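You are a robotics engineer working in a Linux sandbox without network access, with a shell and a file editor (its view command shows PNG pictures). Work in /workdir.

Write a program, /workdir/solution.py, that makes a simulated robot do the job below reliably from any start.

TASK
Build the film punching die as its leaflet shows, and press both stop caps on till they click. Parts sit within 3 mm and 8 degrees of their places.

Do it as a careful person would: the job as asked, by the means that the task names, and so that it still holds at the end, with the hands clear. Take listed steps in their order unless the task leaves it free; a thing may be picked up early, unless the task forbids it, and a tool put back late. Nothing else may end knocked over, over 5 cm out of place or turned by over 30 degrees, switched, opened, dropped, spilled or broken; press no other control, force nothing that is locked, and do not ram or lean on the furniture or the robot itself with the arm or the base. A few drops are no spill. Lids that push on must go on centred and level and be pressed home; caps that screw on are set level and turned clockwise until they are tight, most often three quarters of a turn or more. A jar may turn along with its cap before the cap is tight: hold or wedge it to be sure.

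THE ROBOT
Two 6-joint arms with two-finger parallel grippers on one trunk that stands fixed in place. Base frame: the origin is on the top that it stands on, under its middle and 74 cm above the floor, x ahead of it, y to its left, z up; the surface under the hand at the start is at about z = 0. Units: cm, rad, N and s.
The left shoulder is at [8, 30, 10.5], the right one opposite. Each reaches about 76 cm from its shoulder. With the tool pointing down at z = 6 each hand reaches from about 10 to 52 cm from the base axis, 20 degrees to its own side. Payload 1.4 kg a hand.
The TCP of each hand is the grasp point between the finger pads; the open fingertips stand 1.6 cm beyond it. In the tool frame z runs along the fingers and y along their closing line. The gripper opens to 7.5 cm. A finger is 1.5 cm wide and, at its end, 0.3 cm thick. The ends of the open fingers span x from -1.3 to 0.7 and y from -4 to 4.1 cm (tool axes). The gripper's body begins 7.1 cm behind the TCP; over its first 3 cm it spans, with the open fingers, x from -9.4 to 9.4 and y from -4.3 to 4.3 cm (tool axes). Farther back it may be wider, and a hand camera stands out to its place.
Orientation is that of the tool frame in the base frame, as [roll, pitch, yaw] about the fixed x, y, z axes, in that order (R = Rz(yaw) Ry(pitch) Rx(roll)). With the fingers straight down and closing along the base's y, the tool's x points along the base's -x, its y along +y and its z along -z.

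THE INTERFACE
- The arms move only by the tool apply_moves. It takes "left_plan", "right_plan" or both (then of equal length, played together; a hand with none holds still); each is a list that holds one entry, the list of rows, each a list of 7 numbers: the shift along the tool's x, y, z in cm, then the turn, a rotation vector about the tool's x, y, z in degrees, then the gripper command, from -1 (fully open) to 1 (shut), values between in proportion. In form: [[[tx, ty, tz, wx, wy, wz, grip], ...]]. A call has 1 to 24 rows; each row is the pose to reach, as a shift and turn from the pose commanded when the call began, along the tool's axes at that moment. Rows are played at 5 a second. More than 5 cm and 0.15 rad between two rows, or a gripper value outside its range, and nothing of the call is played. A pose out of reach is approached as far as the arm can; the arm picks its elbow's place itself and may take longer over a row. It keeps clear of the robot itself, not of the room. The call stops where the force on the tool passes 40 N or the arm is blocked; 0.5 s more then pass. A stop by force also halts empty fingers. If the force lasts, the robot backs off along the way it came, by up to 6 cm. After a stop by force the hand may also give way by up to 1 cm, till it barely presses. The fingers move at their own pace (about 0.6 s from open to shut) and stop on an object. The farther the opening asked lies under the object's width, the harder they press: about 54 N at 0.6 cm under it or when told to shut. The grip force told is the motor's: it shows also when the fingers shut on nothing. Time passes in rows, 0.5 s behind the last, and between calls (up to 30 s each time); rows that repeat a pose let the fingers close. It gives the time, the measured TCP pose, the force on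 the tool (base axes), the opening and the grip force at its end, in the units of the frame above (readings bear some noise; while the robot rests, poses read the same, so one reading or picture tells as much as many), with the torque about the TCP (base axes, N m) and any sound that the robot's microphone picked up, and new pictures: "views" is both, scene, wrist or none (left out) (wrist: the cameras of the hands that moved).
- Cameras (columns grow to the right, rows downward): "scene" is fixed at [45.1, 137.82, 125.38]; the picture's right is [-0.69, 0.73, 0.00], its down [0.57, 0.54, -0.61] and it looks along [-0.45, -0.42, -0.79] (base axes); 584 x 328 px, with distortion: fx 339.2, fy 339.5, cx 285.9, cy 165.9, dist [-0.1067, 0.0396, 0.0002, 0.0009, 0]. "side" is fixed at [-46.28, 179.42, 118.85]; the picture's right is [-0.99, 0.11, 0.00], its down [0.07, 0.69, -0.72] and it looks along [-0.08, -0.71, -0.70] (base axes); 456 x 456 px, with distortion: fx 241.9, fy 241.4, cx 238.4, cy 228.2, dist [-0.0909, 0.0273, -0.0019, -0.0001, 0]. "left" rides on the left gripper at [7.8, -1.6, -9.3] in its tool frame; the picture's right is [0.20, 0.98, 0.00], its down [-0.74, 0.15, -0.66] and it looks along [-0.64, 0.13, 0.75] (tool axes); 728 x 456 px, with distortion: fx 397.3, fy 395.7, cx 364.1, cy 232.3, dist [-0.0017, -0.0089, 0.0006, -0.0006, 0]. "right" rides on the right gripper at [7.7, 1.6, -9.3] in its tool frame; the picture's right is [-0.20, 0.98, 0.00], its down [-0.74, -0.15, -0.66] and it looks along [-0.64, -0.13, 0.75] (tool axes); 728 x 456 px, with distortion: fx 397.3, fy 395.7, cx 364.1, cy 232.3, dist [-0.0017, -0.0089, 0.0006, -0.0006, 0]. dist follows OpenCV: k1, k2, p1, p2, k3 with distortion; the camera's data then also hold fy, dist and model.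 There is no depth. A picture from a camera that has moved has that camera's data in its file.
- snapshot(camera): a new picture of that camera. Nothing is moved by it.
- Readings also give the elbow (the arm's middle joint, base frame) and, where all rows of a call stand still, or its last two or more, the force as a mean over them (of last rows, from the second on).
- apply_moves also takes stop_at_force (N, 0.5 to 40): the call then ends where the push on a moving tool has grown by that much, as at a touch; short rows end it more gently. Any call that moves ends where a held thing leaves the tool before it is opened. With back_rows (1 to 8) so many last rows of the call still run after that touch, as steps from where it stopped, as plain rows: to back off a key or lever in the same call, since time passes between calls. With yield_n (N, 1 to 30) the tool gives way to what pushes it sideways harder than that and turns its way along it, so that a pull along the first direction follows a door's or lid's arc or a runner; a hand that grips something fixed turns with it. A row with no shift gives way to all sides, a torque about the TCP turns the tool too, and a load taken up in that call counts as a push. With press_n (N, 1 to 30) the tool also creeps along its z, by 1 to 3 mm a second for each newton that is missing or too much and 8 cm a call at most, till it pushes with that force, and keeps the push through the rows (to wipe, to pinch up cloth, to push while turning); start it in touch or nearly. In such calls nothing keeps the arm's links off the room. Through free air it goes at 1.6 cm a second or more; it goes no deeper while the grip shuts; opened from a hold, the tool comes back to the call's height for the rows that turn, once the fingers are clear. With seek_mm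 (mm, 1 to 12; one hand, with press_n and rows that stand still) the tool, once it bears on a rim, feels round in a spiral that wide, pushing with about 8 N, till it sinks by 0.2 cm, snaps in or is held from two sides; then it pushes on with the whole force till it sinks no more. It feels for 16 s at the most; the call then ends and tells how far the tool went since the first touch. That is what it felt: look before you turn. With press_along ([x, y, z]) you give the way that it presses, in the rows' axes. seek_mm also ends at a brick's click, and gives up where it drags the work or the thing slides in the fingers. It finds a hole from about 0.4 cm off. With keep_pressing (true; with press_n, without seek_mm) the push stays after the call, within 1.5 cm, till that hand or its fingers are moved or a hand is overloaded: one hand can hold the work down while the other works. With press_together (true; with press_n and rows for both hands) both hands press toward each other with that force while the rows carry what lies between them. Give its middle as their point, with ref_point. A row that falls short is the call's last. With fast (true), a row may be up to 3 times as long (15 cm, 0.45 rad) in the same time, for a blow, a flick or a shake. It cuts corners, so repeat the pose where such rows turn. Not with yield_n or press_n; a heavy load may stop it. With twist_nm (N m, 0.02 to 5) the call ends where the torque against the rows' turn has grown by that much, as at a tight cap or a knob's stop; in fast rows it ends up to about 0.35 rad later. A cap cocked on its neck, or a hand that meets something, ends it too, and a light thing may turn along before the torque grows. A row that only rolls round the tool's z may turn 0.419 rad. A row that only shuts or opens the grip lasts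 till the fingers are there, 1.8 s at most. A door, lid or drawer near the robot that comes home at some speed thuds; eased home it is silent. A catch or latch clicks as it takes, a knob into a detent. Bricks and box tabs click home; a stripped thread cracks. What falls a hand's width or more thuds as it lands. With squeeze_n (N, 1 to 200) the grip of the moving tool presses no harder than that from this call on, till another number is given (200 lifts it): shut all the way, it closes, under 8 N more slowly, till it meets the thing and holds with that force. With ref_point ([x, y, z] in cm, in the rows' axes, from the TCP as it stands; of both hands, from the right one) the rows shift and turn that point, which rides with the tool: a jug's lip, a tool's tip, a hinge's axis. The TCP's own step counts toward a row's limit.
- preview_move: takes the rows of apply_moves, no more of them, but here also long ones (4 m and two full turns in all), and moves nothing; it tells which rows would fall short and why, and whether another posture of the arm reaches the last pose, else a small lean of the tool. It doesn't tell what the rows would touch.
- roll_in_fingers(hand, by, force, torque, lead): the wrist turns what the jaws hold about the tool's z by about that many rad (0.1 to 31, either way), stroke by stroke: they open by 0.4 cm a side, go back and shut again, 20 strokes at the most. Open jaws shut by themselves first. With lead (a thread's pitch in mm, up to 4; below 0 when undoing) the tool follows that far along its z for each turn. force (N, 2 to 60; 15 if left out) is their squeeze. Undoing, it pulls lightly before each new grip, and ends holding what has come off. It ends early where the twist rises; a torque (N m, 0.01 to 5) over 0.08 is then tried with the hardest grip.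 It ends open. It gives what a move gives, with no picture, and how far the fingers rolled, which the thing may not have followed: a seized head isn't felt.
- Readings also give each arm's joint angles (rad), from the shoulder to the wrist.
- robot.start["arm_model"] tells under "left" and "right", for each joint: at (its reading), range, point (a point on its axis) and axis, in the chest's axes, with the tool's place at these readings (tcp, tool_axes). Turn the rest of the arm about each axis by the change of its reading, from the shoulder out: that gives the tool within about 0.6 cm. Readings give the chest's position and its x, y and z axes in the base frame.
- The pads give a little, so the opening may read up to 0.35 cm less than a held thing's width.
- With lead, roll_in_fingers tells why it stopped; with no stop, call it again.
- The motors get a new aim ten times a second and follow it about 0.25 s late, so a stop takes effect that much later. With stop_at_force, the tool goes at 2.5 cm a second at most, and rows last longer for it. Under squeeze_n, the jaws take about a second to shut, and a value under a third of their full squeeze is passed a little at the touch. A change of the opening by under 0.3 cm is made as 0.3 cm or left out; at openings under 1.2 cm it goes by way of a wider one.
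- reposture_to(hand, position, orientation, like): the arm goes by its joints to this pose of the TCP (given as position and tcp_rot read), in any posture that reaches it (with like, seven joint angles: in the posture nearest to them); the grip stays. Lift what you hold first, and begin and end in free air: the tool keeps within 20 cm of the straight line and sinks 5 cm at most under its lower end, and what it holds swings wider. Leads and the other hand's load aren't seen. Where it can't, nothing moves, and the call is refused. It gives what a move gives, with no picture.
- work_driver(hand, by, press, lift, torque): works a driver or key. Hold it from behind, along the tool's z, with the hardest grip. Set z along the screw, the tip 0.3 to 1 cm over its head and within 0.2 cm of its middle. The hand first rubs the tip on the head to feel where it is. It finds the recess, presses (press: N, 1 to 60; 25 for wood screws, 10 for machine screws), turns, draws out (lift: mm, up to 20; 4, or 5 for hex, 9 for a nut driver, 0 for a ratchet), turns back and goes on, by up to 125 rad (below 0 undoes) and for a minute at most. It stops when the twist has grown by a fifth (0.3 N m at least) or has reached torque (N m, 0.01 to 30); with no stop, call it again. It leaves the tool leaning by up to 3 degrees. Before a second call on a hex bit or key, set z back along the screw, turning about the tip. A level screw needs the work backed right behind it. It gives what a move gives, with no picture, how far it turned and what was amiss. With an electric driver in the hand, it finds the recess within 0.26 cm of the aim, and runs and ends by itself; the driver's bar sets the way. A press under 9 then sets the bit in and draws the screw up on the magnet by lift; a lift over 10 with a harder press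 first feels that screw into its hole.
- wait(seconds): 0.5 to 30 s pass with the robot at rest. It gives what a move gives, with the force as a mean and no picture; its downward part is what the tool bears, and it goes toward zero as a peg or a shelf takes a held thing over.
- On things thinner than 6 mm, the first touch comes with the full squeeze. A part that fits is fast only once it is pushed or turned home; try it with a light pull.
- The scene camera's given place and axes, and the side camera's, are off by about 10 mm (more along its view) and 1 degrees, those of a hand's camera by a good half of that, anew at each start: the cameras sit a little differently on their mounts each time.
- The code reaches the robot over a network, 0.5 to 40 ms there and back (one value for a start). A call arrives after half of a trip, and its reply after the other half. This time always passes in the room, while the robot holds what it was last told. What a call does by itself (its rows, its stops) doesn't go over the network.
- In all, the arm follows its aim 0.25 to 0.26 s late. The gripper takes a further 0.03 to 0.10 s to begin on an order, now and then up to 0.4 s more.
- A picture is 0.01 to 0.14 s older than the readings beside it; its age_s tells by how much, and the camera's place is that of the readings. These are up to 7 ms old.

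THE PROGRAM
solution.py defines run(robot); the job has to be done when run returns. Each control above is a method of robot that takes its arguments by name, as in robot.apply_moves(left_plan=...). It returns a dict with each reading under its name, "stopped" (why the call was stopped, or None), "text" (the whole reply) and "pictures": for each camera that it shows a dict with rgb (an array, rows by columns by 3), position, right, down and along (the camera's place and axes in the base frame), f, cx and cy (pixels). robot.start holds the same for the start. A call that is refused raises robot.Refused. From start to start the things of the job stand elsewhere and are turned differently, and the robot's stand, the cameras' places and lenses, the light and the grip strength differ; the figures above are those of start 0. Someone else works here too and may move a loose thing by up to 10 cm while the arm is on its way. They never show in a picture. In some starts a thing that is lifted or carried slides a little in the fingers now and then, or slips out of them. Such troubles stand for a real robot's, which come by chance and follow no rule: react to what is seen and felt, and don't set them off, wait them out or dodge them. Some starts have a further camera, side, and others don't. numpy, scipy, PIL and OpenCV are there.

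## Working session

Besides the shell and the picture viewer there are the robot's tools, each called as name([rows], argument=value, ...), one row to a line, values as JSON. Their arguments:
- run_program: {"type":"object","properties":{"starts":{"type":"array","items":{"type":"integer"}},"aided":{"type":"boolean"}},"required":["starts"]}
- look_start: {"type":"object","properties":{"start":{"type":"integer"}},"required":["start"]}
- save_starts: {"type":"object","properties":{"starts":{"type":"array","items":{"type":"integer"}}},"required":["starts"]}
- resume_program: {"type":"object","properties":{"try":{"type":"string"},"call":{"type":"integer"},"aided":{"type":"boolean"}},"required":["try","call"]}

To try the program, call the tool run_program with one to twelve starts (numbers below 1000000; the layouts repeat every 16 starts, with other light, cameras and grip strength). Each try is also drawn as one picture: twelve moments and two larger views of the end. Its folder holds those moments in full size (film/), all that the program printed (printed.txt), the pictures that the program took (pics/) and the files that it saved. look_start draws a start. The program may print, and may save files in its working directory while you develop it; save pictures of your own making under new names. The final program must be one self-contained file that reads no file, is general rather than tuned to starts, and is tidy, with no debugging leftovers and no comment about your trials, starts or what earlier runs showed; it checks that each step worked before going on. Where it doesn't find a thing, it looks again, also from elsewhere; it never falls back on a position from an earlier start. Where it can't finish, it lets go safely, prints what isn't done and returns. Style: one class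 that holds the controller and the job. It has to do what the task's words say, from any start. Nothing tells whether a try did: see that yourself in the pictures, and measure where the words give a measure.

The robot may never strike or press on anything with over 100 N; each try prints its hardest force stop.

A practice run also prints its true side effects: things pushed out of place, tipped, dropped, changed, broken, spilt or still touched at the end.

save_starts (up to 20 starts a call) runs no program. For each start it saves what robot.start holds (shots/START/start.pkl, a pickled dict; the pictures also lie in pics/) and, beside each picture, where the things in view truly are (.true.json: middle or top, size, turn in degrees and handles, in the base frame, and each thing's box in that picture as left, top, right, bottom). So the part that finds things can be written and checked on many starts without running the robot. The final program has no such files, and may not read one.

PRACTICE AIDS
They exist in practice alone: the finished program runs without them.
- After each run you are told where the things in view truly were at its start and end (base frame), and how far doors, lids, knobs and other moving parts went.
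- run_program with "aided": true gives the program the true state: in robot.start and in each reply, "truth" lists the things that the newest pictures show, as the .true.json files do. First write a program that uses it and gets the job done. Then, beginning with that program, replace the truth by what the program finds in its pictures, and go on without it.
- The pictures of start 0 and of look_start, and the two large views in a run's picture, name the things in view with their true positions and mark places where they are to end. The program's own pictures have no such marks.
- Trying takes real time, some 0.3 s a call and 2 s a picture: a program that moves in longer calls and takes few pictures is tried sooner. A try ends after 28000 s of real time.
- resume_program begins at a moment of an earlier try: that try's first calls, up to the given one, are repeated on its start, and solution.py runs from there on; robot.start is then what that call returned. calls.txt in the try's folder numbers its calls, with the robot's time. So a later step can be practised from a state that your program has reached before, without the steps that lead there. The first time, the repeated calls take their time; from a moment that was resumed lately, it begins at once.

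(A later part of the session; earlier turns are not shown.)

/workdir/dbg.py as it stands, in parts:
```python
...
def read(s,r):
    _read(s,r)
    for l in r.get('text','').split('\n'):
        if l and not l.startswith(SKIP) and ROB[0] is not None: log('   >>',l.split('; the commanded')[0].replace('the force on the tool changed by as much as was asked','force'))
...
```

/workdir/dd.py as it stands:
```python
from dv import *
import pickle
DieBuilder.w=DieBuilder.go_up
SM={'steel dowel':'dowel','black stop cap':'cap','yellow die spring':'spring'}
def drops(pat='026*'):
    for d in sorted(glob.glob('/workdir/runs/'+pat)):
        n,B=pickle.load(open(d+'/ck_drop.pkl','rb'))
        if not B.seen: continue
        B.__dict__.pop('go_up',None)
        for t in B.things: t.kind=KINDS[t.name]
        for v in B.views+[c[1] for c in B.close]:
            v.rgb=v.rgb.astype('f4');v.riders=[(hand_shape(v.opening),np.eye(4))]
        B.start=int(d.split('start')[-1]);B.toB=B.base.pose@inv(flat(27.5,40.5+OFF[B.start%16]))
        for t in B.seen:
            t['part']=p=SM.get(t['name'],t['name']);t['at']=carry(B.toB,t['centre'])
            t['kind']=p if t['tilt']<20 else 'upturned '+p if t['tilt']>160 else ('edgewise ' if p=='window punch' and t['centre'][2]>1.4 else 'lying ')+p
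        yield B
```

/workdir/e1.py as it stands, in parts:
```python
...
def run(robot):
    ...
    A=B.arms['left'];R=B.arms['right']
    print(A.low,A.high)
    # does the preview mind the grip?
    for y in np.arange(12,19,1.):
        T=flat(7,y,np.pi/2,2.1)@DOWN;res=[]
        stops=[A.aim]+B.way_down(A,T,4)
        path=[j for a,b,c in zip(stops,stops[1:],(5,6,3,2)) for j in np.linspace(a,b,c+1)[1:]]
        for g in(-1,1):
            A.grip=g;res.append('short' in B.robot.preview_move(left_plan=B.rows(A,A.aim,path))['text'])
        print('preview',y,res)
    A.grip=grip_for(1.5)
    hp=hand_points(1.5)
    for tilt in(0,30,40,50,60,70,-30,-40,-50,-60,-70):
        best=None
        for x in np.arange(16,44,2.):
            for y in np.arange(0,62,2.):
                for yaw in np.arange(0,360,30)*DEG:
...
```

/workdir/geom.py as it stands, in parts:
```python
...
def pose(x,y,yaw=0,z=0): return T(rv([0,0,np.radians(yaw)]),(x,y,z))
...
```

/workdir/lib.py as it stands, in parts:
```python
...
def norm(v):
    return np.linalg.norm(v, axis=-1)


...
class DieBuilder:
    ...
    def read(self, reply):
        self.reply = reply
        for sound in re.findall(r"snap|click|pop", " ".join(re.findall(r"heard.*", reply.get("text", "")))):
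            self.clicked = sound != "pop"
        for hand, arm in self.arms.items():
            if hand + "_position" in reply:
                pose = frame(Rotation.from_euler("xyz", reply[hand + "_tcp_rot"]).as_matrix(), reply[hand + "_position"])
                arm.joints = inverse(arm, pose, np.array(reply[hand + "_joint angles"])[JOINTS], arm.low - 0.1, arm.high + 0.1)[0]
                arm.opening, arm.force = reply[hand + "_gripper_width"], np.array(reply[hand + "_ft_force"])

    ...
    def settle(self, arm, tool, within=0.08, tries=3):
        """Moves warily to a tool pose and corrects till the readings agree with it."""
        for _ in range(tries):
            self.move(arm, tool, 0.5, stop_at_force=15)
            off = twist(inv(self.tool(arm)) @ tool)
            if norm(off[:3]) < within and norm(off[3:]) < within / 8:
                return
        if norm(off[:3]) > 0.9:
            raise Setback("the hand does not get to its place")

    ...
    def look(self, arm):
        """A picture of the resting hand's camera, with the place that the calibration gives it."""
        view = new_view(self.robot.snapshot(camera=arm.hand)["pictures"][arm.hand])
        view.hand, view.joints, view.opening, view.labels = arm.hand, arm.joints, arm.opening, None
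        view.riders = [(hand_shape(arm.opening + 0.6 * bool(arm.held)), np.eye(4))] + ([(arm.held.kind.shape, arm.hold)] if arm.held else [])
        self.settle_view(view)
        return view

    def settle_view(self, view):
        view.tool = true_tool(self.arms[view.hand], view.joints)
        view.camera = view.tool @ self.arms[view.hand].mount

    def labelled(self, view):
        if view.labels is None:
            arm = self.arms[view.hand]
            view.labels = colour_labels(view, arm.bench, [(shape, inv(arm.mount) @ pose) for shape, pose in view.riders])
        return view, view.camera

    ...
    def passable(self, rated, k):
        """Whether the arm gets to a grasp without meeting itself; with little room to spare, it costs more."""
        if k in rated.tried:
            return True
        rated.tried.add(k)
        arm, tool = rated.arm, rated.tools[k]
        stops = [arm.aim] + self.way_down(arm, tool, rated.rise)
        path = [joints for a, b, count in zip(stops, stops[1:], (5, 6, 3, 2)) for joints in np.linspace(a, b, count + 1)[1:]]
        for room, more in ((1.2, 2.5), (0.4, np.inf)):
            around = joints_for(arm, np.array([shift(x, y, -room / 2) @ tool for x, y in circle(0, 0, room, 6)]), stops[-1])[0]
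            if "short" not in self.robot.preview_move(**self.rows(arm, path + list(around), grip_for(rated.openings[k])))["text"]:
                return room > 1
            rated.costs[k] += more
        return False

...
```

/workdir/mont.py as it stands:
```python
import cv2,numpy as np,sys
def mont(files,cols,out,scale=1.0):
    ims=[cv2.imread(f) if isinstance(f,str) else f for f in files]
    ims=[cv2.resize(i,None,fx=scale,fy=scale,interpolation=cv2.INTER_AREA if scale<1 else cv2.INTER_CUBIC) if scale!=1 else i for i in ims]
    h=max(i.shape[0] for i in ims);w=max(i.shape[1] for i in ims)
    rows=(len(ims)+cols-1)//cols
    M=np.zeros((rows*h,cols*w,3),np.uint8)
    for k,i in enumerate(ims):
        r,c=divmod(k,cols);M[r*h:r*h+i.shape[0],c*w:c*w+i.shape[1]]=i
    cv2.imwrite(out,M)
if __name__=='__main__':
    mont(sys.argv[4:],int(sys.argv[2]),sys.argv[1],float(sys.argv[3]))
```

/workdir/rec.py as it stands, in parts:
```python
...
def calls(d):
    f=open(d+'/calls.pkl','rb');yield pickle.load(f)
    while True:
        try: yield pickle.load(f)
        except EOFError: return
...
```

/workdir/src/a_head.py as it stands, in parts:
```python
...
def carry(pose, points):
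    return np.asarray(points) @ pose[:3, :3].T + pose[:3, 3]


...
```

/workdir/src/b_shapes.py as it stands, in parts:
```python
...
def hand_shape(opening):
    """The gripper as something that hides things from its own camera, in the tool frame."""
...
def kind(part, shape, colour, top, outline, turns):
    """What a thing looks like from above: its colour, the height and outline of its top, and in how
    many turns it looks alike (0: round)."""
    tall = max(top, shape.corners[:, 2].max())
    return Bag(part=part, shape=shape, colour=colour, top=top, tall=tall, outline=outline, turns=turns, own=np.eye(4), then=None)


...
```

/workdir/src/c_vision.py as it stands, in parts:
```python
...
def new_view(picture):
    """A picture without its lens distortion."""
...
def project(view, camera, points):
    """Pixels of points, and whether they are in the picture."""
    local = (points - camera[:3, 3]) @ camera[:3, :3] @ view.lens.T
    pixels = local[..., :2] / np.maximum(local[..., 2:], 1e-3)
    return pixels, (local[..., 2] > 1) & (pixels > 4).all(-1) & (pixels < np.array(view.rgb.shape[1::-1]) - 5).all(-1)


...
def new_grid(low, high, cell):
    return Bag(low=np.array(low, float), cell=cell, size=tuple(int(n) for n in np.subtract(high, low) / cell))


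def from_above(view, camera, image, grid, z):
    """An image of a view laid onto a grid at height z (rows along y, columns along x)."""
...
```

run_program(starts=[0,1,2,3], aided=true)

```text
start 0: the program ran to its end; ended at 1512 s after 872 calls; force stops 0; side effects: none; picture: runs/027_start0/film.png
truly, at the start (base frame, cm): black die plate middle [34.2, 64.0, 0.5], turned 168.0 degrees; brass guide plate middle [10.4, 52.2, 0.4], turned 57.0 degrees; red top plate middle [40.8, 29.3, 0.6], turned 58.0 degrees; window punch middle [40.3, 52.3, 1.7], turned 51.0 degrees; yellow die spring middle [13.7, 26.8, 1.9], turned -72.0 degrees; yellow die spring middle [18.9, 9.0, 1.9], turned 141.0 degrees; black stop cap middle [48.5, 12.4, 0.9], turned 107.0 degrees; black stop cap middle [39.5, 10.8, 0.9], turned -126.0 degrees; scrap tray middle [31.5, -39.0, 1.1], turned -90.0 degrees; black front bezel middle [28.0, -19.0, 3.8], turned -90.0 degrees; new screen middle [28.0, -19.0, 2.6], turned -90.0 degrees; display leaflet middle [58.9, -19.0, 13.3], turned -90.0 degrees; punching die leaflet middle [61.6, 36.2, 13.3], turned -88.0 degrees; cracked screen middle [25.5, 0.5, 1.6], turned -87.0 degrees
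truly, at the end (base frame, cm): black die plate middle [27.5, 40.5, 2.7], turned -90.0 degrees; brass guide plate middle [27.5, 40.5, 3.6], turned -90.0 degrees; red top plate middle [40.8, 29.3, 0.6], turned 58.0 degrees; window punch middle [40.3, 52.3, 1.7], turned 51.0 degrees; square punch middle [18.4, 18.5, 1.7], turned 82.0 degrees; pilot punch middle [28.1, 27.4, 1.7], turned -88.0 degrees; yellow die spring middle [13.7, 26.8, 1.9], turned -72.0 degrees; yellow die spring middle [18.9, 9.0, 1.9], turned 141.0 degrees; black stop cap middle [48.5, 12.4, 0.9], turned 107.0 degrees; black front bezel middle [28.0, -19.0, 3.8], turned -90.0 degrees; panel back case middle [28.0, -19.0, 2.9], turned -90.0 degrees; scrap tray middle [31.5, -39.0, 1.1], turned -90.0 degrees; display leaflet middle [58.9, -19.0, 13.3], turned -90.0 degrees; cracked screen middle [25.5, 0.5, 1.6], turned -87.0 degrees; punching die leaflet middle [61.6, 36.2, 13.3], turned -88.0 degrees
Trying again: the dowel slipped out of the fingers.
Trying again: the dowel is not where it seemed to be.
Trying again: the dowel is not where it seemed to be.
Trying again: the dowel is not where it seemed to be.
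Trying again: the pilot punch slipped out of the fingers.
Trying again: no grasp reaches the pilot punch.
The pilot punch is nowhere to be seen.
Not done: pilot punch, square punch, window punch, spring, spring, top plate, cap, cap

start 1: the program ran to its end; ended at 613 s after 362 calls; force stops 1, the hardest at 40 N; side effects: rp bezel is still touched; picture: runs/027_start1/film.png
truly, at the start (base frame, cm): black die plate middle [35.2, 36.0, 0.5], turned 3.0 degrees; brass guide plate middle [12.7, 6.4, 0.4], turned -174.0 degrees; red top plate middle [41.1, 12.6, 0.6], turned 70.0 degrees; window punch middle [25.7, 27.8, 1.7], turned 27.0 degrees; square punch middle [16.4, -5.9, 1.7], turned 11.0 degrees; yellow die spring middle [36.4, -3.6, 1.9], turned 118.0 degrees; yellow die spring middle [36.2, -14.5, 1.9], turned 96.0 degrees; black stop cap middle [41.9, -2.4, 0.9], turned -146.0 degrees; black stop cap middle [14.8, -13.5, 0.9], turned -162.0 degrees; cracked screen middle [25.5, -29.5, 1.6], turned -87.0 degrees; silver thumb nut middle [28.0, -43.4, 4.9], turned -90.0 degrees; black front bezel middle [28.0, -49.0, 3.8], turned -90.0 degrees; clear cover window middle [28.0, -49.0, 3.2], turned -90.0 degrees; new screen middle [28.0, -49.0, 2.6], turned -90.0 degrees; panel back case middle [28.0, -49.0, 2.9], turned -90.0 degrees; display leaflet middle [58.9, -49.0, 13.3], turned -90.0 degrees
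truly, at the end (base frame, cm): black die plate middle [35.2, 36.0, 0.5], turned 3.0 degrees; brass guide plate middle [12.7, 6.4, 0.4], turned -174.0 degrees; red top plate middle [41.1, 12.6, 0.6], turned 70.0 degrees; window punch middle [25.7, 27.8, 1.7], turned 27.0 degrees; square punch middle [16.4, -5.9, 1.7], turned 11.0 degrees; yellow die spring middle [36.4, -3.6, 1.9], turned 118.0 degrees; yellow die spring middle [36.2, -14.5, 1.9], turned 96.0 degrees; black stop cap middle [41.9, -2.4, 0.9], turned -146.0 degrees; black stop cap middle [14.8, -13.5, 0.9], turned -162.0 degrees; silver thumb nut middle [28.1, -43.5, 5.0], turned -36.0 degrees; black front bezel middle [28.1, -49.1, 3.8], turned -90.0 degrees; clear cover window middle [28.1, -49.1, 3.2], turned -90.0 degrees; new screen middle [28.1, -49.1, 2.6], turned -90.0 degrees; panel back case middle [28.1, -49.1, 2.9], turned -90.0 degrees; cracked screen middle [25.5, -29.5, 1.6], turned -87.0 degrees; scrap tray middle [31.5, -69.0, 1.1], turned -90.0 degrees
Trying again: the dowel slipped out of the fingers.
Trying again: the dowel is not where it seemed to be.
Trying again: the dowel is not where it seemed to be.
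Trying again: the hand does not get to its place.
Trying again: the hand does not get to its place.
Trying again: the hand does not get to its place.
Trying again: the hand does not get to its place.
Trying again: the hand does not get to its place.
Trying again: the hand does not get to its place.
Trying again: the hand does not get to its place.
Trying again: the hand does not get to its place.
Trying again: the hand does not get to its place.
Trying again: the hand does not get to its place.
Trying again: the hand does not get to its place.
aborted

start 2: the program ran to its end; ended at 541 s after 314 calls; force stops 0; side effects: none; picture: runs/027_start2/film.png
truly, at the start (base frame, cm): black die plate middle [36.4, 55.6, 0.5], turned 81.0 degrees; brass guide plate middle [15.8, 46.7, 0.4], turned 17.0 degrees; red top plate middle [38.5, 33.1, 0.6], turned -88.0 degrees; window punch middle [38.3, 19.4, 1.7], turned -102.0 degrees; square punch middle [14.9, 28.3, 1.7], turned -124.0 degrees; yellow die spring middle [43.6, 2.2, 1.9], turned -87.0 degrees; yellow die spring middle [48.3, 23.4, 1.9], turned -82.0 degrees; black stop cap middle [16.6, 10.4, 0.9], turned 55.0 degrees; black stop cap middle [42.9, 20.6, 0.9], turned -64.0 degrees; black front bezel middle [28.0, -29.0, 3.8], turned -90.0 degrees; silver thumb nut middle [28.0, -23.4, 4.9], turned -90.0 degrees; display leaflet middle [58.9, -29.0, 13.3], turned -90.0 degrees; punching die leaflet middle [62.2, 37.5, 13.3], turned -90.0 degrees; scrap tray middle [31.5, -49.0, 1.1], turned -90.0 degrees; cracked screen middle [25.5, -9.5, 1.6], turned -87.0 degrees
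truly, at the end (base frame, cm): black die plate middle [36.4, 55.6, 0.5], turned 81.0 degrees; brass guide plate middle [15.8, 46.7, 0.4], turned 17.0 degrees; red top plate middle [38.5, 33.1, 0.6], turned -88.0 degrees; window punch middle [38.3, 19.4, 1.7], turned -102.0 degrees; square punch middle [14.9, 28.3, 1.7], turned -124.0 degrees; yellow die spring middle [43.6, 2.2, 1.9], turned -87.0 degrees; yellow die spring middle [48.3, 23.4, 1.9], turned -82.0 degrees; black stop cap middle [16.6, 10.4, 0.9], turned 55.0 degrees; black stop cap middle [42.9, 20.6, 0.9], turned -64.0 degrees; silver thumb nut middle [28.0, -34.6, 4.9], turned -90.0 degrees; silver thumb nut middle [28.0, -23.4, 4.9], turned -90.0 degrees; black front bezel middle [28.0, -29.0, 3.8], turned -90.0 degrees; clear cover window middle [28.0, -29.0, 3.2], turned -90.0 degrees; new screen middle [28.0, -29.0, 2.6], turned -90.0 degrees; panel back case middle [28.0, -29.0, 2.9], turned -90.0 degrees; cracked screen middle [25.5, -9.5, 1.6], turned -87.0 degrees
Trying again: the dowel slipped out of the fingers.
Trying again: the dowel is not where it seemed to be.
Trying again: no grasp reaches the lying dowel.
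Trying again: the dowel is not where it seemed to be.
The dowel is nowhere to be seen.
Not done: dowel, die plate, guide plate, pilot punch, square punch, window punch, spring, spring, top plate, cap, cap

start 3: the program ran to its end; ended at 705 s after 433 calls; force stops 0; side effects: none; picture: runs/027_start3/film.png
truly, at the start (base frame, cm): black die plate middle [13.2, 2.3, 0.5], turned 140.0 degrees; brass guide plate middle [34.0, 29.7, 0.4], turned 168.0 degrees; red top plate middle [38.5, 11.0, 0.6], turned -90.0 degrees; window punch middle [15.1, 24.4, 1.7], turned -78.0 degrees; yellow die spring middle [46.5, -1.5, 1.9], turned 104.0 degrees; yellow die spring middle [19.6, -16.4, 1.9], turned -93.0 degrees; black stop cap middle [47.7, 15.7, 0.9], turned -6.0 degrees; cracked screen middle [25.5, -29.5, 1.6], turned -87.0 degrees; silver thumb nut middle [28.0, -43.4, 4.9], turned -90.0 degrees; black front bezel middle [28.0, -49.0, 3.8], turned -90.0 degrees; new screen middle [28.0, -49.0, 2.6], turned -90.0 degrees; panel back case middle [28.0, -49.0, 2.9], turned -90.0 degrees; punching die leaflet middle [62.3, 17.1, 13.3], turned -90.0 degrees; display leaflet middle [58.9, -49.0, 13.3], turned -90.0 degrees; silver thumb nut middle [28.0, -54.6, 4.9], turned -90.0 degrees; scrap tray middle [31.5, -69.0, 1.1], turned -90.0 degrees
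truly, at the end (base frame, cm): black die plate middle [27.6, 10.6, 2.7], turned -90.0 degrees; brass guide plate middle [27.5, 10.5, 3.6], turned -90.0 degrees; red top plate middle [38.5, 11.0, 0.6], turned -90.0 degrees; window punch middle [15.1, 24.4, 1.7], turned -78.0 degrees; square punch middle [41.9, -5.3, 1.7], turned 127.0 degrees; pilot punch middle [19.8, 9.3, 0.7], turned 33.0 degrees; yellow die spring middle [46.5, -1.5, 1.9], turned 104.0 degrees; yellow die spring middle [19.6, -16.4, 1.9], turned -93.0 degrees; black stop cap middle [47.7, 15.7, 0.9], turned -6.0 degrees; cracked screen middle [25.5, -29.5, 1.6], turned -87.0 degrees; silver thumb nut middle [28.0, -43.4, 4.9], turned -90.0 degrees; black front bezel middle [28.0, -49.0, 3.8], turned -90.0 degrees; clear cover window middle [28.0, -49.0, 3.2], turned -90.0 degrees; new screen middle [28.0, -49.0, 2.6], turned -90.0 degrees; panel back case middle [28.0, -49.0, 2.9], turned -90.0 degrees; silver thumb nut middle [28.0, -54.6, 4.9], turned -90.0 degrees
Trying again: the dowel slipped out of the fingers.
Trying again: the pilot punch slipped out of the fingers.
Trying again: the pilot punch is not where it seemed to be.
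Trying again: the pilot punch is not where it seemed to be.
The pilot punch is nowhere to be seen.
Not done: pilot punch, square punch, window punch, spring, spring, top plate, cap, cap
```

```bash
cd /workdir && for s in 0 1 2 3; do echo == $s; W=190 ./lg 027_start$s "press|offset|ENTERED|heard: thud|PICKED|HEIGHT" | sed 's/\[(.dowel., .lost.[^)]*), /[/' | awk '!s[$2 $3 $4 $5 $6]++ || $2=="INSPECTED"' | head -32; done
```

```text
== 0
[37] THINGS [('rack', 'fixed', [26.0, 20.2]), ('top plate', 'loose', [40.1, 29.8]), ('base', 'fixed', [26.8, 40.8]), ('guide plate', 'loose', [9.3, 52.2]), ('die plate', 'loose', [33.0, 64.5
[37] STEP 0 dowel t=68 real 68
[65] PLAN dowel [23.33 22.6 ] left cost 4.7 pitch -0.17 grasp 16 163 
[78] DROP dowel at [24.72 42.67 18.11]
[83] PLAN dowel [23.59 17.86] left cost 2.6 pitch 0.00 grasp 140 133 
[118] STEP 1 dowel t=152 real 146
[118] SEARCH dowel 0
[127] THINGS [('dowel', 'seated', [26.5, 45.9])]
[127] SEARCH dowel 1
[164] THINGS [('dowel', 'seated', [26.5, 45.9]), ('lying dowel', 'loose', [29.1, 27.6])]
[169] SETBACK the dowel is not where it seemed to be
[171] SEARCH dowel 2
[209] THINGS [('dowel', 'seated', [26.6, 45.8]), ('lying dowel', 'lost', [29.1, 27.6])]
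[209] SEARCH dowel 3
[251] INSPECTED lying dowel [19.76 37.59] -83 TRUE [20.4, 37.4, 0.4] yaw -174.0 tilt 90
[255] PLAN lying dowel [19.76 37.59] left cost 7.4 pitch -0.62 grasp 11 5 STAGE [16.35 64.97] dowel
[272] SET DOWN
[290] INSPECTED lying dowel [17.42 66.08] 30 TRUE [19.6, 66.2, 0.4] yaw 120.0 tilt 90
[301] PLAN lying dowel [17.42 66.08] left cost 3.2 pitch 0.00 grasp 0 0 STAGE [18.   60.79] lying dowel
[339] PLAN lying dowel [17.89 60.39] left cost 7.2 pitch -0.62 grasp 5 5 STAGE [20.4  60.79] dowel
[391] INSPECTED lying dowel [22.73 60.88] 1 TRUE [24.0, 60.6, 0.4] yaw 90.0 tilt 90
[401] PLAN lying dowel [22.73 60.88] left cost 4.4 pitch 0.00 grasp 0 0 STAGE [14.   64.76] lying dowel
[432] PLAN lying dowel [14.02 64.63] left cost 8.2 pitch -0.62 grasp 5 5 STAGE [16.35 64.96] dowel
[479] THINGS [('dowel', 'seated', [26.7, 45.8]), ('lying dowel', 'lost', [29.1, 27.6]), ('dowel', 'lost', [21.1, 61.0]), ('dowel', 'lost', [16.8, 65.8]), ('l
[484] INSPECTED lying dowel [18.38 66.9 ] 33 TRUE [19.7, 66.6, 0.4] yaw 122.0 tilt 90
[490] PLAN lying dowel [18.38 66.9 ] left cost 4.5 pitch 0.00 grasp 0 0 STAGE [18.   60.76] lying dowel
[521] PLAN lying dowel [17.95 60.62] left cost 8.1 pitch -0.62 grasp 5 5 STAGE [20.4  68.75] dowel
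[554] INSPECTED dowel [20.12 68.91] -29 TRUE [21.6, 68.5, 2.0] yaw 119.0 tilt 0
[558] PLAN dowel [20.12 68.91] left cost 3.4 pitch 0.00 grasp 21 56 
[600] STEP 2 die plate t=1012 real 805
[602] PLAN die plate [33.11 64.46] left cost 4.0 pitch 0.00 grasp 21 21 
[638] STEP 3 guide plate t=1067 real 851
== 1
[28] THINGS [('base', 'fixed', [28.0, 11.8]), ('top plate', 'loose', [41.5, 14.3]), ('rack', 'fixed', [27.5, -8.7]), ('guide plate', 'loose', [13.3, 7.3]), ('die plate', 'loose', [34.9, 37.7
[28] STEP 0 dowel t=50 real 52
[30] PLAN dowel [24.85 -6.4 ] left cost 3.5 pitch 0.00 grasp 91 133 
[71] STEP 1 dowel t=116 real 108
[78] PLAN dowel [ 24.97 -11.18] left cost 4.7 pitch 0.00 grasp 84 21 
[92] DROP dowel at [24.06 13.31 18.7 ]
[95] SEARCH dowel 0
[106] THINGS [('dowel', 'seated', [27.9, 16.8]), ('dowel', 'lost', [24.4, 13.6])]
[106] SEARCH dowel 1
[139] SETBACK the dowel is not where it seemed to be
[141] SEARCH dowel 2
[169] SEARCH dowel 3
[203] SEARCH dowel 4
[248] INSPECTED lying dowel [ 26.36 -41.66] 91 
[254] PLAN lying dowel [ 26.36 -41.66] right cost 14.0 pitch -0.62 grasp 5 5 STAGE [16.   18.21] dowel
[259] SETBACK the hand does not get to its place
[263] PLAN lying dowel [ 26.28 -41.68] right cost 14.5 pitch -0.62 grasp 5 5 STAGE [16.35 18.01] dowel
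[274] PLAN lying dowel [ 27.6  -42.85] right cost 16.2 pitch -0.62 grasp 5 5 STAGE [17.8  -5.84] dowel
[283] PLAN lying dowel [ 26.26 -42.49] right cost 14.9 pitch -0.62 grasp 5 5 STAGE [16.35 18.01] dowel
[292] PLAN lying dowel [ 26.34 -41.57] right cost 14.2 pitch -0.62 grasp 5 5 STAGE [20.35  0.01] dowel
[301] PLAN lying dowel [ 27.58 -42.55] right cost 14.0 pitch -0.62 grasp 5 5 STAGE [16.35 18.01] dowel
[310] PLAN lying dowel [ 28.15 -42.96] right cost 15.9 pitch -0.62 grasp 5 5 STAGE [16.35 18.01] dowel
[321] PLAN lying dowel [ 27.43 -41.67] right cost 15.5 pitch -0.62 grasp 5 5 STAGE [18.2  28.16] dowel
[330] PLAN lying dowel [ 26.32 -41.54] right cost 15.6 pitch -0.62 grasp 5 5 STAGE [20.35  0.01] dowel
[343]    >> stopped in row 10 (right hand): the force on the tool passed its limit at 40 N (the readings are from after the stop)
[348] PLAN lying dowel [ 26.95 -42.9 ] right cost 13.5 pitch -0.62 grasp 5 5 STAGE [17.8  -5.84] dowel
[357] PLAN lying dowel [ 27.19 -42.24] right cost 14.7 pitch -0.62 grasp 5 5 STAGE [20.35  0.01] dowel
[362] END t=613 real 549
== 2
[37] THINGS [('base', 'fixed', [26.4, 31.0]), ('guide plate', 'loose', [14.3, 47.0]), ('top plate', 'loose', [37.4, 33.9]), ('rack', 'fixed', [25.8, 10.6]), ('die plate', 'loose', [34.7, 56.
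[37] STEP 0 dowel t=69 real 70
[68] PLAN dowel [23.14 12.94] left cost 4.7 pitch -0.17 grasp 16 163 
[82] DROP dowel at [26.73 35.05 18.01]
[87] PLAN dowel [23.28  7.94] left cost 2.5 pitch 0.00 grasp 140 133 
[122] STEP 1 dowel t=154 real 151
[122] SEARCH dowel 0
[134] THINGS [('dowel', 'seated', [26.2, 36.0]), ('lying dowel', 'loose', [51.2, 57.6])]
[138] SETBACK the dowel is not where it seemed to be
[140] SEARCH dowel 1
[177] THINGS [('dowel', 'seated', [26.3, 36.0]), ('lying dowel', 'lost', [51.2, 57.6])]
[177] SEARCH dowel 2
[215] SEARCH dowel 3
[258] INSPECTED lying dowel [51.36 56.57] 92 
[268] PLAN none
[268] SEARCH dowel 4
[314] END t=541 real 444
== 3
[28] THINGS [('top plate', 'loose', [38.9, 11.3]), ('guide plate', 'loose', [34.1, 30.1]), ('rack', 'fixed', [27.0, -9.8]), ('die plate', 'loose', [13.6, 2.3]), ('base', 'fixed', [27.9, 10.6
[28] STEP 0 dowel t=50 real 51
[30] PLAN dowel [24.42 -7.41] left cost 3.6 pitch 0.00 grasp 14 133 
[68] STEP 1 dowel t=118 real 103
[81] PLAN dowel [ 24.52 -12.32] left cost 4.8 pitch 0.00 grasp 21 21 
[95] DROP dowel at [24.56  8.08 17.67]
[98] SEARCH dowel 0
[107] THINGS [('dowel', 'seated', [27.9, 15.5]), ('dowel', 'lost', [26.4, 6.8]), ('dowel', 'loose', [21.3, 7.6])]
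[113] INSPECTED dowel [21.37  7.28] -60 TRUE [21.0, 7.4, 2.0] yaw -90.0 tilt 0
[117] PLAN dowel [21.37  7.28] left cost 3.9 pitch 0.00 grasp 126 21 
[160] STEP 2 die plate t=238 real 210
[162] PLAN die plate [13.66  2.18] left cost 6.8 pitch -0.35 grasp 33 33 
[200] STEP 3 guide plate t=293 real 274
[206] PLAN guide plate [34.19 30.07] left cost 1.9 pitch 0.00 grasp 21 21 STAGE [28.   34.58] guide plate
[220] SET DOWN
[235] PLAN guide plate [28.13 34.53] left cost 3.7 pitch 0.17 grasp 3 3 
[272] STEP 4 pilot punch t=394 real 379
[274] PLAN pilot punch [31.77 -2.28] left cost 4.6 pitch 0.00 grasp 21 14 
[294] DROP pilot punch at [20.86  8.63 18.53]
[297] SEARCH pilot punch 0
[307] THINGS [('pilot punch', 'lost', [21.1, 8.9]), ('upturned pilot punch', 'loose', [30.5, 21.8])]
[312] SETBACK the pilot punch is not where it seemed to be
[314] SEARCH pilot punch 1
[341] SEARCH pilot punch 2
[369] SEARCH pilot punch 3
[396] SEARCH pilot punch 4
[433] END t=705 real 603
```

```bash
cd /workdir && cat show.py; cat > t16.py <<'EOF'
import sys;from rec import *
from lib import *
np.set_printoptions(precision=2,suppress=True)
d,name=sys.argv[1:3];rs=[tuple(map(int,a.split('-'))) for a in sys.argv[3:]]
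it=calls('runs/'+d);next(it)
for n,(nm,k,r) in enumerate(it,1):
    if any(a<=n<=b for a,b in rs) and nm!='preview_move':
        h='left' if 'left_plan' in k or k.get('camera')=='left' else 'right'
        t=[(x['centre'],x['tilt'],x['yaw']) for x in r.get('truth') or [] if name in x['name'] and (h+'_position' not in r or norm(np.subtract(x['centre'],r[h+'_position']))<9)] if nm=='snapshot' else ''
        if nm=='snapshot': print(n,'snap',t)
        else: print(n,len(k[h+'_plan'][0]),k.get('stop_at_force'),r[h+'_position'],np.array(r[h+'_tcp_rot']),r[h+'_gripper_width'],r[h+'_ft_force'],(r['stopped'] or '')[-12:],re.findall('heard.*',r['text']))
EOF
python3 t16.py 027_start0 dowel 262-289 370-388
```

```text
from dv import *
from rec import calls
d=glob.glob('runs/'+sys.argv[1]+'*')[0];first=int(sys.argv[2]);it=calls(d);next(it);want=[tuple(map(int,a.split('-'))) for a in sys.argv[3:]];h=os.environ.get('H','left')
for n,(name,k,r) in enumerate(it,first+1):
    if any(w[0]<=n<=w[-1] for w in want) and name=='apply_moves':
        plan=[v for kk,v in k.items() if 'plan' in kk][0][0]
        print(n,len(plan),np.array(plan[-1]),{a:b for a,b in k.items() if 'plan' not in a and a!='views'},r[h+'_position'],r[h+'_ft_force'],r[h+'_gripper_width'],r[h+'_finger_force'],r['stopped'] or '')
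262 2 15 [19.65, 39.23, 2.53] [-3.12 -0.6  -1.48] 2.4 [0.4, -0.2, 1.2]  []
263 22 9 [19.64, 39.21, 1.66] [-3.13 -0.62 -1.46] 2.4 [0.2, 1.6, -1.1] the tool got []
264 19 9 [19.58, 39.12, 1.73] [-3.13 -0.62 -1.47] 2.4 [-0.4, 1.1, -1.0] the tool got []
265 3 None [19.67, 39.12, 1.95] [-3.12 -0.61 -1.48] 2.4 [-0.5, 0.4, -0.9]  []
266 2 15 [19.8, 39.36, 2.01] [-3.11 -0.6  -1.48] 2.4 [-1.0, -0.5, 0.0]  []
267 2 15 [19.71, 39.38, 1.92] [-3.12 -0.6  -1.48] 2.4 [-0.6, 0.5, 0.8]  []
268 2 15 [19.72, 39.35, 1.84] [-3.12 -0.6  -1.48] 2.4 [-0.6, 0.0, 0.8]  []
269 snap [([20.4, 37.4, 0.4], 90, -174.0), ([27.5, 45.5, 2.8], 0, -105.0)]
270 4 None [19.74, 39.3, 1.83] [-3.12 -0.6  -1.48] 0.65 [-1.0, -1.3, 1.1]  []
271 11 None [19.82, 39.29, 6.46] [-3.11 -0.59 -1.49] 0.65 [0.4, -0.2, -1.4]  []
272 17 None [16.65, 49.5, 17.71] [-3.1   0.11 -1.64] 0.65 [0.4, -4.0, -2.8]  []
273 24 None [15.55, 64.79, 9.49] [ 3.06  0.98 -2.72] 0.65 [-1.5, 0.7, 1.2]  []
274 2 None [15.58, 64.65, 8.69] [ 3.06  0.98 -2.72] 0.65 [-1.1, 0.1, 0.9]  []
275 2 None [15.42, 64.65, 8.13] [ 3.09  0.97 -2.69] 0.65 [0.7, -2.7, -0.6]  []
276 snap [([17.5, 64.5, 5.6], 2, -169.0)]
277 8 15 [15.44, 64.97, 4.96] [ 3.07  0.97 -2.71] 0.65 [0.1, 0.1, 1.0]  []
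278 2 15 [15.37, 64.77, 4.63] [ 3.08  0.97 -2.69] 0.65 [-0.7, 0.3, 1.2]  []
279 21 8 [15.58, 64.95, 4.51] [ 3.07  0.99 -2.71] 0.65 [0.4, -0.4, -0.9] the tool got []
280 21 8 [15.62, 64.94, 4.51] [ 3.07  0.99 -2.71] 0.65 [-0.2, -1.5, 0.1] the tool got []
281 23 13 [16.35, 65.45, 4.36] [ 3.03  1.04 -2.77] 0.67 [-0.9, 0.0, 0.1] the tool got []
282 24 13 [16.18, 65.58, 4.38] [ 3.03  1.04 -2.76] 0.67 [1.5, 0.3, 0.5] the tool got []
283 23 18 [16.14, 65.63, 4.39] [ 3.04  1.03 -2.74] 0.67 [0.2, 0.2, -1.5] the tool got []
284 4 None [16.1, 65.5, 4.21] [ 3.05  1.02 -2.73] 2.16 [1.0, -0.9, -0.9]  []
285 11 None [16.16, 65.34, 8.69] [ 3.06  1.   -2.73] 2.16 [-0.1, -0.3, -0.9]  []
286 19 None [3.05, 53.39, 17.97] [ 3.07  0.05 -2.37] 2.16 [-1.1, -1.1, -0.8]  []
288 23 None [17.93, 66.31, 6.41] [ 3.13 -0.01  2.84] 3.46 [-0.1, 0.1, 1.2]  []
289 2 None [17.88, 66.22, 6.26] [ 3.13 -0.01  2.84] 3.46 [1.5, 2.3, 1.2]  []
370 19 None [3.59, 56.36, 17.89] [ 3.04  0.01 -3.12] 2.16 [-0.2, 1.7, 1.5]  []
372 24 None [20.37, 57.65, 16.59] [-3.09  0.03 -0.81] 3.46 [-3.0, -3.6, -3.9]  []
373 9 None [21.72, 61.59, 6.94] [-3.1   0.03 -0.81] 3.46 [-0.5, 0.6, 0.1]  []
374 2 None [21.79, 61.45, 6.68] [-3.1   0.02 -0.81] 3.46 [-1.3, -0.6, 0.5]  []
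375 snap [([24.0, 60.6, 0.4], 90, 90.0)]
376 8 None [21.7, 61.46, 9.59] [-3.11  0.02 -0.81] 3.46 [0.9, 0.1, -0.6]  []
377 9 None [18.3, 51.72, 17.81] [-3.05  0.05 -0.81] 3.46 [0.8, 2.0, 2.0]  []
378 24 None [16.87, 52.65, 24.54] [ 2.73 -0.15  2.84] 0.0 [-0.2, 1.2, -0.5]  []
379 11 None [20.86, 53.15, 28.48] [ 2.88 -0.51  2.  ] 0.0 [-0.1, 0.6, 0.3]  []
380 snap [([24.0, 60.6, 0.4], 90, 90.0)]
381 8 None [5.39, 57.54, 28.68] [ 2.88 -0.51  2.6 ] 0.0 [0.1, 0.5, 1.5]  []
382 snap []
383 24 None [14.05, 50.61, 24.16] [-2.84  0.27 -1.2 ] 0.0 [-0.4, 3.4, 3.1]  []
384 16 None [18.51, 54.64, 28.68] [-2.87 -0.5   0.1 ] 0.0 [-0.1, 0.0, -0.1]  []
385 snap [([24.0, 60.6, 0.4], 90, 90.0), ([27.5, 45.5, 2.8], 0, -105.0)]
386 8 None [30.82, 41.92, 28.63] [-2.88 -0.51 -0.54] 0.0 [-1.1, -0.7, -1.8]  []
387 snap [([24.0, 60.6, 0.4], 90, 90.0)]
```

```bash
cd /workdir && grep -E "^\[(25[6-9]|26[0-9]|27[0-9]|28[0-5]|53[0-9]|54[0-9])\]" runs/027_start0/log.txt | grep -v ">>" | cut -c1-150; cat raw.py; python3 - <<'EOF'
import cv2,numpy as np,sys
sys.path.insert(0,'.')
from rec import calls
it=calls('runs/027_start0');next(it);ims=[]
for n,(nm,k,r) in enumerate(it,1):
    if n in(269,276): ims.append(r['pictures']['left']['rgb'][...,::-1])
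cv2.imwrite('v/a.png',np.hstack(ims))
EOF
```

```text
[259]    fit lying dowel (-0.31 0.21 -0.27|-0.0 -0.0 0.2) 0.55/71
[259]    fit lying dowel (-0.38 -0.80 -0.10|0.0 0.0 0.0) 0.84/72
[261]    fit lying dowel (-0.05 -0.04 0.07|0.0 0.0 0.4) 0.86/71
[264]   press 9 dz 0.23 F [-0.4  1.1 -1. ]
[269]    fit lying dowel (0.01 0.01 -0.01|-0.0 0.0 -0.0) 0.83/71
[272] PICKED width 0.65 hold (0.07 0.00 0.06|0.0 0.2 -0.0)
[272] SET DOWN
[276]    fit lying dowel (-0.03 0.00 0.00|0.0 -0.0 0.1) 0.71/62
[276]    fit lying dowel (-0.00 0.01 0.00|0.0 -2.0 0.1) 0.72/64
[276]    fit lying dowel (-0.05 -0.00 -0.00|0.0 5.1 0.0) 0.73/63
[283]   press 8 dz 0.66 F [ 0.2  0.2 -1.5]
[531]   press 9 dz 0.21 F [-1.  -0.7  1.7]
[536]    fit lying dowel (0.07 0.00 -0.00|-0.0 0.0 -0.3) 0.50/71
[539] PICKED width 0.67 hold (-0.10 0.00 0.01|0.0 0.3 0.0)
[539] SET DOWN
[543]    fit lying dowel (0.03 0.01 0.00|0.0 -0.0 0.1) 0.74/63
[543]    fit lying dowel (0.05 0.02 -0.00|0.0 -1.6 0.1) 0.77/63
[543]    fit lying dowel (-0.05 0.01 0.00|0.0 6.5 0.1) 0.80/64
[547]   press 8 dz 0.35 F [-0.8  0.   0.8]
import sys,cv2,glob,numpy as np
from rec import calls
from mont import mont
# raw.py cols x0 y0 x1 y1 scale run:n,n ...
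cols=int(sys.argv[1]);x0,y0,x1,y1=map(int,sys.argv[2:6]);sc=float(sys.argv[6]);ims=[]
for a in sys.argv[7:]:
    run,ns=a.split(':');ns=[int(n) for n in ns.split(',')];got={}
    for n,c in enumerate(calls(glob.glob('/workdir/runs/'+run)[0])):
        if n in ns and c[0]=='snapshot': got[n]=list(c[2]['pictures'].values())[0]['rgb']
        if n>=max(ns): break
    for n,im in got.items():
        im=cv2.resize(im[y0:y1,x0:x1,::-1].copy(),None,fx=sc,fy=sc,interpolation=cv2.INTER_CUBIC if sc>1 else cv2.INTER_AREA);cv2.putText(im,str(n),(5,20),0,.6,(0,255,255),2);ims.append(im)
mont(ims,cols,'/workdir/v/a.png',1)
```

View /workdir/v/a.png

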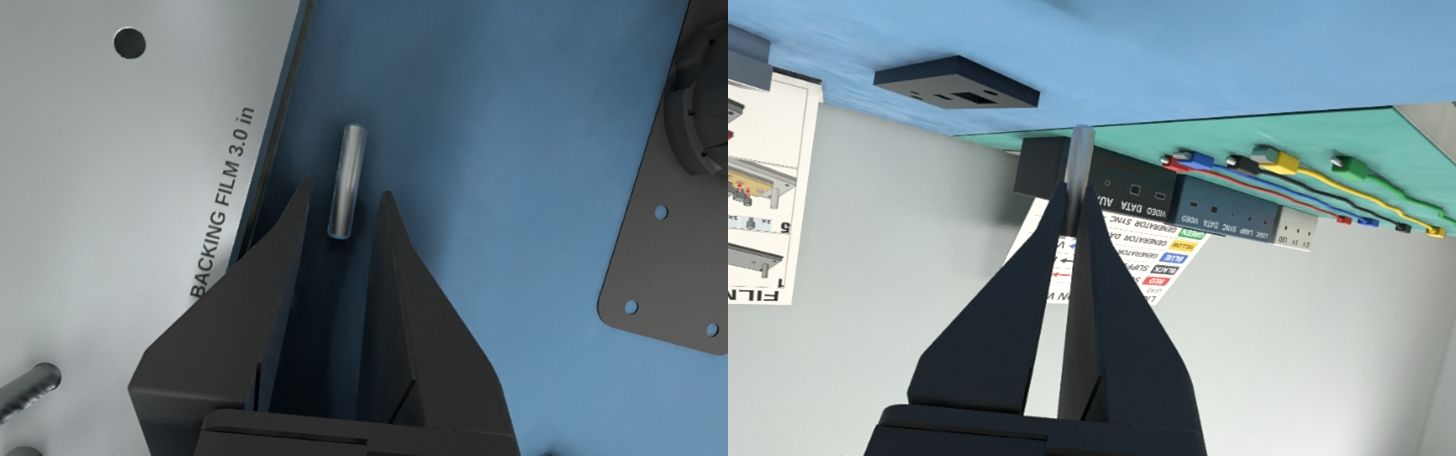

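```bash
cd /workdir && cat > t17.py <<'EOF'
from rec import *
import sys,cv2
from lib import *
tiles=[]
for d,name,a,b in(('027_start0','dowel',118,164),('027_start1','dowel',95,139),('027_start2','dowel',122,177),('027_start3','pilot',297,341),('027_start0','pilot',690,800)):
    it=calls('runs/'+d);next(it);got=[]
    for n,(nm,k,r) in enumerate(it,1):
        if a<=n<=b and nm=='snapshot':
            for t in r['truth']:
                if name in t['name'] and (t['tilt']>20 or name=='pilot'):
                    bx=t['box'] if 'box' in t else None
                    got.append((n,t,r['pictures'][k['camera']]['rgb']))
    print(d,len(got),got[-1][1] if got else '')
EOF
python3 t17.py; W=200 ./lg 027_start0 "press|offset|ENTERED|heard: thud|PICKED|HEIGHT" | grep -A8 "STEP 4"
```

```text
027_start0 16 {'name': 'steel dowel', 'centre': [20.4, 37.4, 0.4], 'size': [0.8, 0.8, 4.0], 'yaw': -174.0, 'tilt': 90, 'foot_top_z': [-0.1, 0.9]}
027_start1 13 {'name': 'steel dowel', 'centre': [26.5, 9.0, 2.6], 'size': [0.8, 0.8, 4.0], 'yaw': 49.0, 'tilt': 90, 'foot_top_z': [2.2, 3.0]}
027_start2 16 {'name': 'steel dowel', 'centre': [24.5, 28.1, 2.6], 'size': [0.8, 0.8, 4.0], 'yaw': 79.0, 'tilt': 90, 'foot_top_z': [2.0, 3.2]}
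027_start3 16 {'name': 'pilot punch', 'centre': [19.8, 9.3, 0.7], 'size': [1.3, 1.3, 3.3], 'yaw': 33.0, 'tilt': 90, 'foot_top_z': [-0.2, 1.6]}
027_start0 30 {'name': 'pilot punch', 'centre': [28.1, 27.4, 1.7], 'size': [1.3, 1.3, 3.3], 'yaw': -88.0, 'tilt': 0, 'foot_top_z': [0.0, 3.3]}
[677] STEP 4 pilot punch t=1115 real 900
[679] PLAN pilot punch [34.65 14.64] left cost 2.7 pitch 0.00 grasp 21 14 
[698] DROP pilot punch at [27.48 32.01 17.92]
[701] SEARCH pilot punch 0
[713] THINGS [('pilot punch', 'lost', [27.9, 33.9])]
[713] SEARCH pilot punch 1
[750] THINGS [('pilot punch', 'lost', [27.9, 33.9])]
[750] SEARCH pilot punch 2
[788] THINGS [('pilot punch', 'lost', [27.9, 33.9])]
```

```bash
cd /workdir && cat > t18.py <<'EOF'
"""prototype of change detection"""
from dd import *
from rec import calls
def views_of(B,d,a,b):
    it=calls(d);st=next(it);out=[];B.read(st)
    for n,(nm,k,r) in enumerate(it,1):
        if n>b: break
        if nm=='apply_moves': B.read(r)
        if nm=='snapshot' and n>=a:
            arm=B.arms[k['camera']];v=new_view(r['pictures'][arm.hand]);v.hand,v.joints,v.opening,v.labels=arm.hand,arm.joints,arm.opening,None
            v.riders=[(hand_shape(arm.opening),np.eye(4))];B.settle_view(v);v.truth=r.get('truth');out.append(v)
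    return out
def logs(v): return np.log(np.maximum(cv2.GaussianBlur(v.rgb,(0,0),1.0),0)+8)
def news(B,view,old):
    """how new and how odd each pixel is, and whether it counts"""
    plane=np.array([(1,0,0),(0,1,0),(0,0,0.5),(0,0,1.)])
    H=[v.lens@inv(v.camera)[:3]@plane for v in(view,old)];warp=H[1]@inv(H[0]);size=view.rgb.shape[1::-1]
    fl=cv2.INTER_LINEAR|cv2.WARP_INVERSE_MAP
    now=logs(view);then=cv2.warpPerspective(logs(old),warp,size,flags=fl,borderMode=cv2.BORDER_REPLICATE)
    valid=(B.labelled(view)[0].labels>0)&(cv2.warpPerspective(B.labelled(old)[0].labels,warp,size,flags=cv2.INTER_NEAREST|cv2.WARP_INVERSE_MAP)>0)
    then+=np.median((now-then)[valid],0)
    k=np.ones((5,5));new=np.maximum(now-cv2.dilate(then,k),cv2.erode(then,k)-now).max(-1)
    odd=np.abs(now-cv2.medianBlur((now*40).astype('u1'),41)/40).max(-1)
    valid=valid.astype('u1')
    for t in B.things:
        if t.state=='seated' or t.state=='loose' and t.name not in MARKS:
            P=carry(t.pose,t.kind.shape.corners);px,ok=project(view,view.camera,P)
            if ok.any():
                h=cv2.convexHull(np.rint(px).astype('i4'));cv2.fillConvexPoly(valid,h,0);cv2.polylines(valid,[h],True,0,9)
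    return np.dstack([np.clip(np.minimum(new,odd)/.1-.7,0,1)*valid,valid]).astype('f4')
def blobs(B,views,refs,show=None):
    grid=new_grid((0,-80),(64,80),.25);floors=np.zeros(grid.size[::-1],'f4')
    for t in sorted([t for t in B.things if t.name in MARKS and t.state not in('held','lost')],key=lambda t:t.pose[2,3]+t.kind.top):
        c=carry(t.pose,np.c_[t.kind.outline,np.zeros(4)]);cv2.fillConvexPoly(floors,np.rint((c[:,:2]-grid.low)/grid.cell).astype('i4'),float(t.pose[2,3]+t.kind.top))
    ims=[]
    for v in views:
        r=min([r for r in refs if r.hand==v.hand],key=lambda r:norm(r.joints-v.joints))
        if norm(r.joints-v.joints)<.08: ims.append((v,news(B,v,r)))
    chart=np.zeros_like(floors)
    for z in np.unique(floors):
        tot=sum(from_above(v,v.camera,im,grid,z+.6) for v,im in ims)
        chart=np.where(floors==z,tot[...,0]/np.maximum(tot[...,1],1.5),chart)
    if show: cv2.imwrite(show,np.rot90(np.clip(chart*400,0,255).astype('u1')[::-1],0).T[::-1])
    sm=cv2.GaussianBlur(chart,(0,0),.6/grid.cell);out=[]
    while sm.max()>.06 and len(out)<12:
        i=np.unravel_index(sm.argmax(),sm.shape);lab=cv2.connectedComponents((sm>.5*sm[i]).astype('u1'))[1];m=lab==lab[i]
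        c=np.argwhere(m).mean(0);out.append((sm[i],m.sum()*grid.cell**2,grid.low+grid.cell*c[::-1],floors[tuple(np.rint(c).astype(int))]));sm[cv2.dilate(m.astype('u1'),np.ones((9,9)))>0]=0
    return out,len(ims)
if __name__=='__main__':
  for B in drops(sys.argv[1]):
    d=glob.glob('runs/026_start%d'%B.start)[0];n=sum(len(a.stations) for a in B.arms.values())
    refs=views_of(B,d,0,60)[:n]
    for t in B.things:
        if t.name not in MARKS and not any(norm(s['at'][:2]-t.pose[:2,3])<.8 for s in B.seen): t.state='lost'
    t0=time.time();out,k=blobs(B,B.views,refs,'v/c%d.png'%B.start);print('start',B.start,k,'%.1fs'%(time.time()-t0));used=set()
    for t in B.seen:
        e=[norm(o[2]-t['at'][:2]) for o in out];i=int(np.argmin(e));used|={i} if e[i]<2.5 else set()
        print('  %-22s z%.1f'%(t['kind'],t['centre'][2]),'peak %.2f area %.1f err %.1f floor %.1f'%(*out[i][:2],e[i],out[i][3]) if e[i]<2.5 else 'MISSED')
    print('   false',[(round(float(o[0]),2),o[2].round().tolist()) for i,o in enumerate(out) if i not in used])
EOF
(python3 t18.py '026*[02468]' > o0.txt 2>&1 &  python3 t18.py '026*[13579]' > o1.txt 2>&1; wait); cat o0.txt o1.txt
```

```text
start 6 13 3.2s
  edgewise window punch  z1.5 peak 0.94 area 15.6 err 0.5 floor 0.0
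  lying square punch     z0.8 peak 0.95 area 10.3 err 0.6 floor 0.0
  lying pilot punch      z0.7 peak 0.99 area 22.4 err 2.3 floor 0.0
  lying dowel            z0.4 peak 0.81 area 7.3 err 0.3 floor 0.0
  lying spring           z1.0 peak 0.99 area 14.8 err 0.2 floor 0.0
  lying dowel            z0.4 peak 0.76 area 7.2 err 0.2 floor 0.0
  lying spring           z1.0 peak 0.99 area 22.4 err 0.8 floor 0.0
  cap                    z0.9 peak 0.94 area 9.1 err 0.3 floor 0.0
  upturned cap           z0.9 peak 0.96 area 9.0 err 0.5 floor 0.0
   false [(0.17, [25.0, 2.0]), (0.16, [25.0, -3.0]), (0.12, [50.0, 20.0]), (0.1, [56.0, -12.0])]
start 1 12 2.8s
  edgewise window punch  z1.5 peak 0.97 area 18.9 err 0.2 floor 0.0
  upturned square punch  z1.7 peak 0.89 area 5.8 err 0.3 floor 0.0
  lying dowel            z2.0 peak 0.49 area 7.2 err 0.5 floor 1.6
  lying spring           z1.0 peak 0.95 area 13.1 err 0.1 floor 0.0
  lying dowel            z0.4 peak 0.77 area 6.9 err 0.2 floor 0.0
  lying spring           z1.0 peak 0.99 area 13.2 err 0.2 floor 0.0
  lying cap              z1.0 peak 0.97 area 7.6 err 0.2 floor 0.0
  cap                    z0.9 peak 0.91 area 5.8 err 0.2 floor 0.0
  pilot punch            z1.7 peak 0.73 area 4.9 err 0.5 floor 0.0
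   false [(0.31, [39.0, 31.0]), (0.17, [30.0, 21.0]), (0.16, [25.0, -6.0])]
start 3 12 1.7s
  edgewise window punch  z1.5 peak 0.90 area 16.2 err 0.1 floor 0.0
  lying pilot punch      z0.7 peak 0.72 area 5.8 err 0.1 floor 0.0
  lying dowel            z0.4 peak 0.77 area 6.7 err 0.2 floor 0.0
  lying spring           z1.0 peak 0.99 area 13.4 err 0.3 floor 0.0
  lying dowel            z2.0 peak 0.44 area 3.9 err 1.4 floor 1.6
  lying spring           z1.0 peak 0.99 area 12.4 err 0.3 floor 0.0
  upturned cap           z0.9 peak 0.89 area 6.1 err 0.3 floor 0.0
  lying square punch     z0.8 peak 0.50 area 8.8 err 0.1 floor 0.0
  lying cap              z1.0 peak 0.96 area 7.4 err 0.4 floor 0.0
   false [(0.18, [24.0, -7.0]), (0.18, [30.0, 20.0]), (0.17, [31.0, 28.0])]
start 5 16 2.1s
  upturned window punch  z1.7 peak 0.89 area 17.3 err 0.4 floor 0.0
  lying square punch     z0.8 peak 0.76 area 8.4 err 0.4 floor 0.0
  lying dowel            z0.4 peak 0.82 area 12.4 err 1.6 floor 0.0
  lying spring           z1.0 peak 0.98 area 13.8 err 0.5 floor 0.0
  lying dowel            z0.4 peak 0.82 area 12.4 err 1.2 floor 0.0
  lying spring           z1.0 peak 0.97 area 15.7 err 0.6 floor 0.0
  lying cap              z1.0 peak 0.74 area 11.8 err 0.5 floor 0.0
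  cap                    z0.9 peak 0.79 area 7.5 err 0.3 floor 0.0
  pilot punch            z1.7 peak 0.37 area 3.9 err 0.6 floor 0.0
   false [(0.24, [40.0, 33.0]), (0.21, [34.0, -46.0]), (0.2, [47.0, 35.0]), (0.2, [14.0, 50.0])]
start 9 12 1.5s
  edgewise window punch  z1.5 peak 0.88 area 17.1 err 0.8 floor 0.0
  spring                 z1.9 peak 0.76 area 7.2 err 0.2 floor 0.0
  lying dowel            z2.0 peak 0.50 area 6.8 err 0.5 floor 1.6
  lying spring           z1.0 peak 0.99 area 18.2 err 0.7 floor 0.0
  cap                    z0.9 peak 0.74 area 5.6 err 0.2 floor 0.0
  lying cap              z1.0 peak 0.95 area 7.4 err 0.3 floor 0.0
  lying square punch     z0.8 peak 0.97 area 9.7 err 0.3 floor 0.0
  lying pilot punch      z0.7 peak 0.99 area 18.2 err 1.5 floor 0.0
  lying dowel            z0.4 peak 0.70 area 7.1 err 0.5 floor 0.0
   false [(0.38, [50.0, -20.0]), (0.24, [32.0, 2.0]), (0.23, [49.0, -25.0]), (0.2, [23.0, -22.0])]
```

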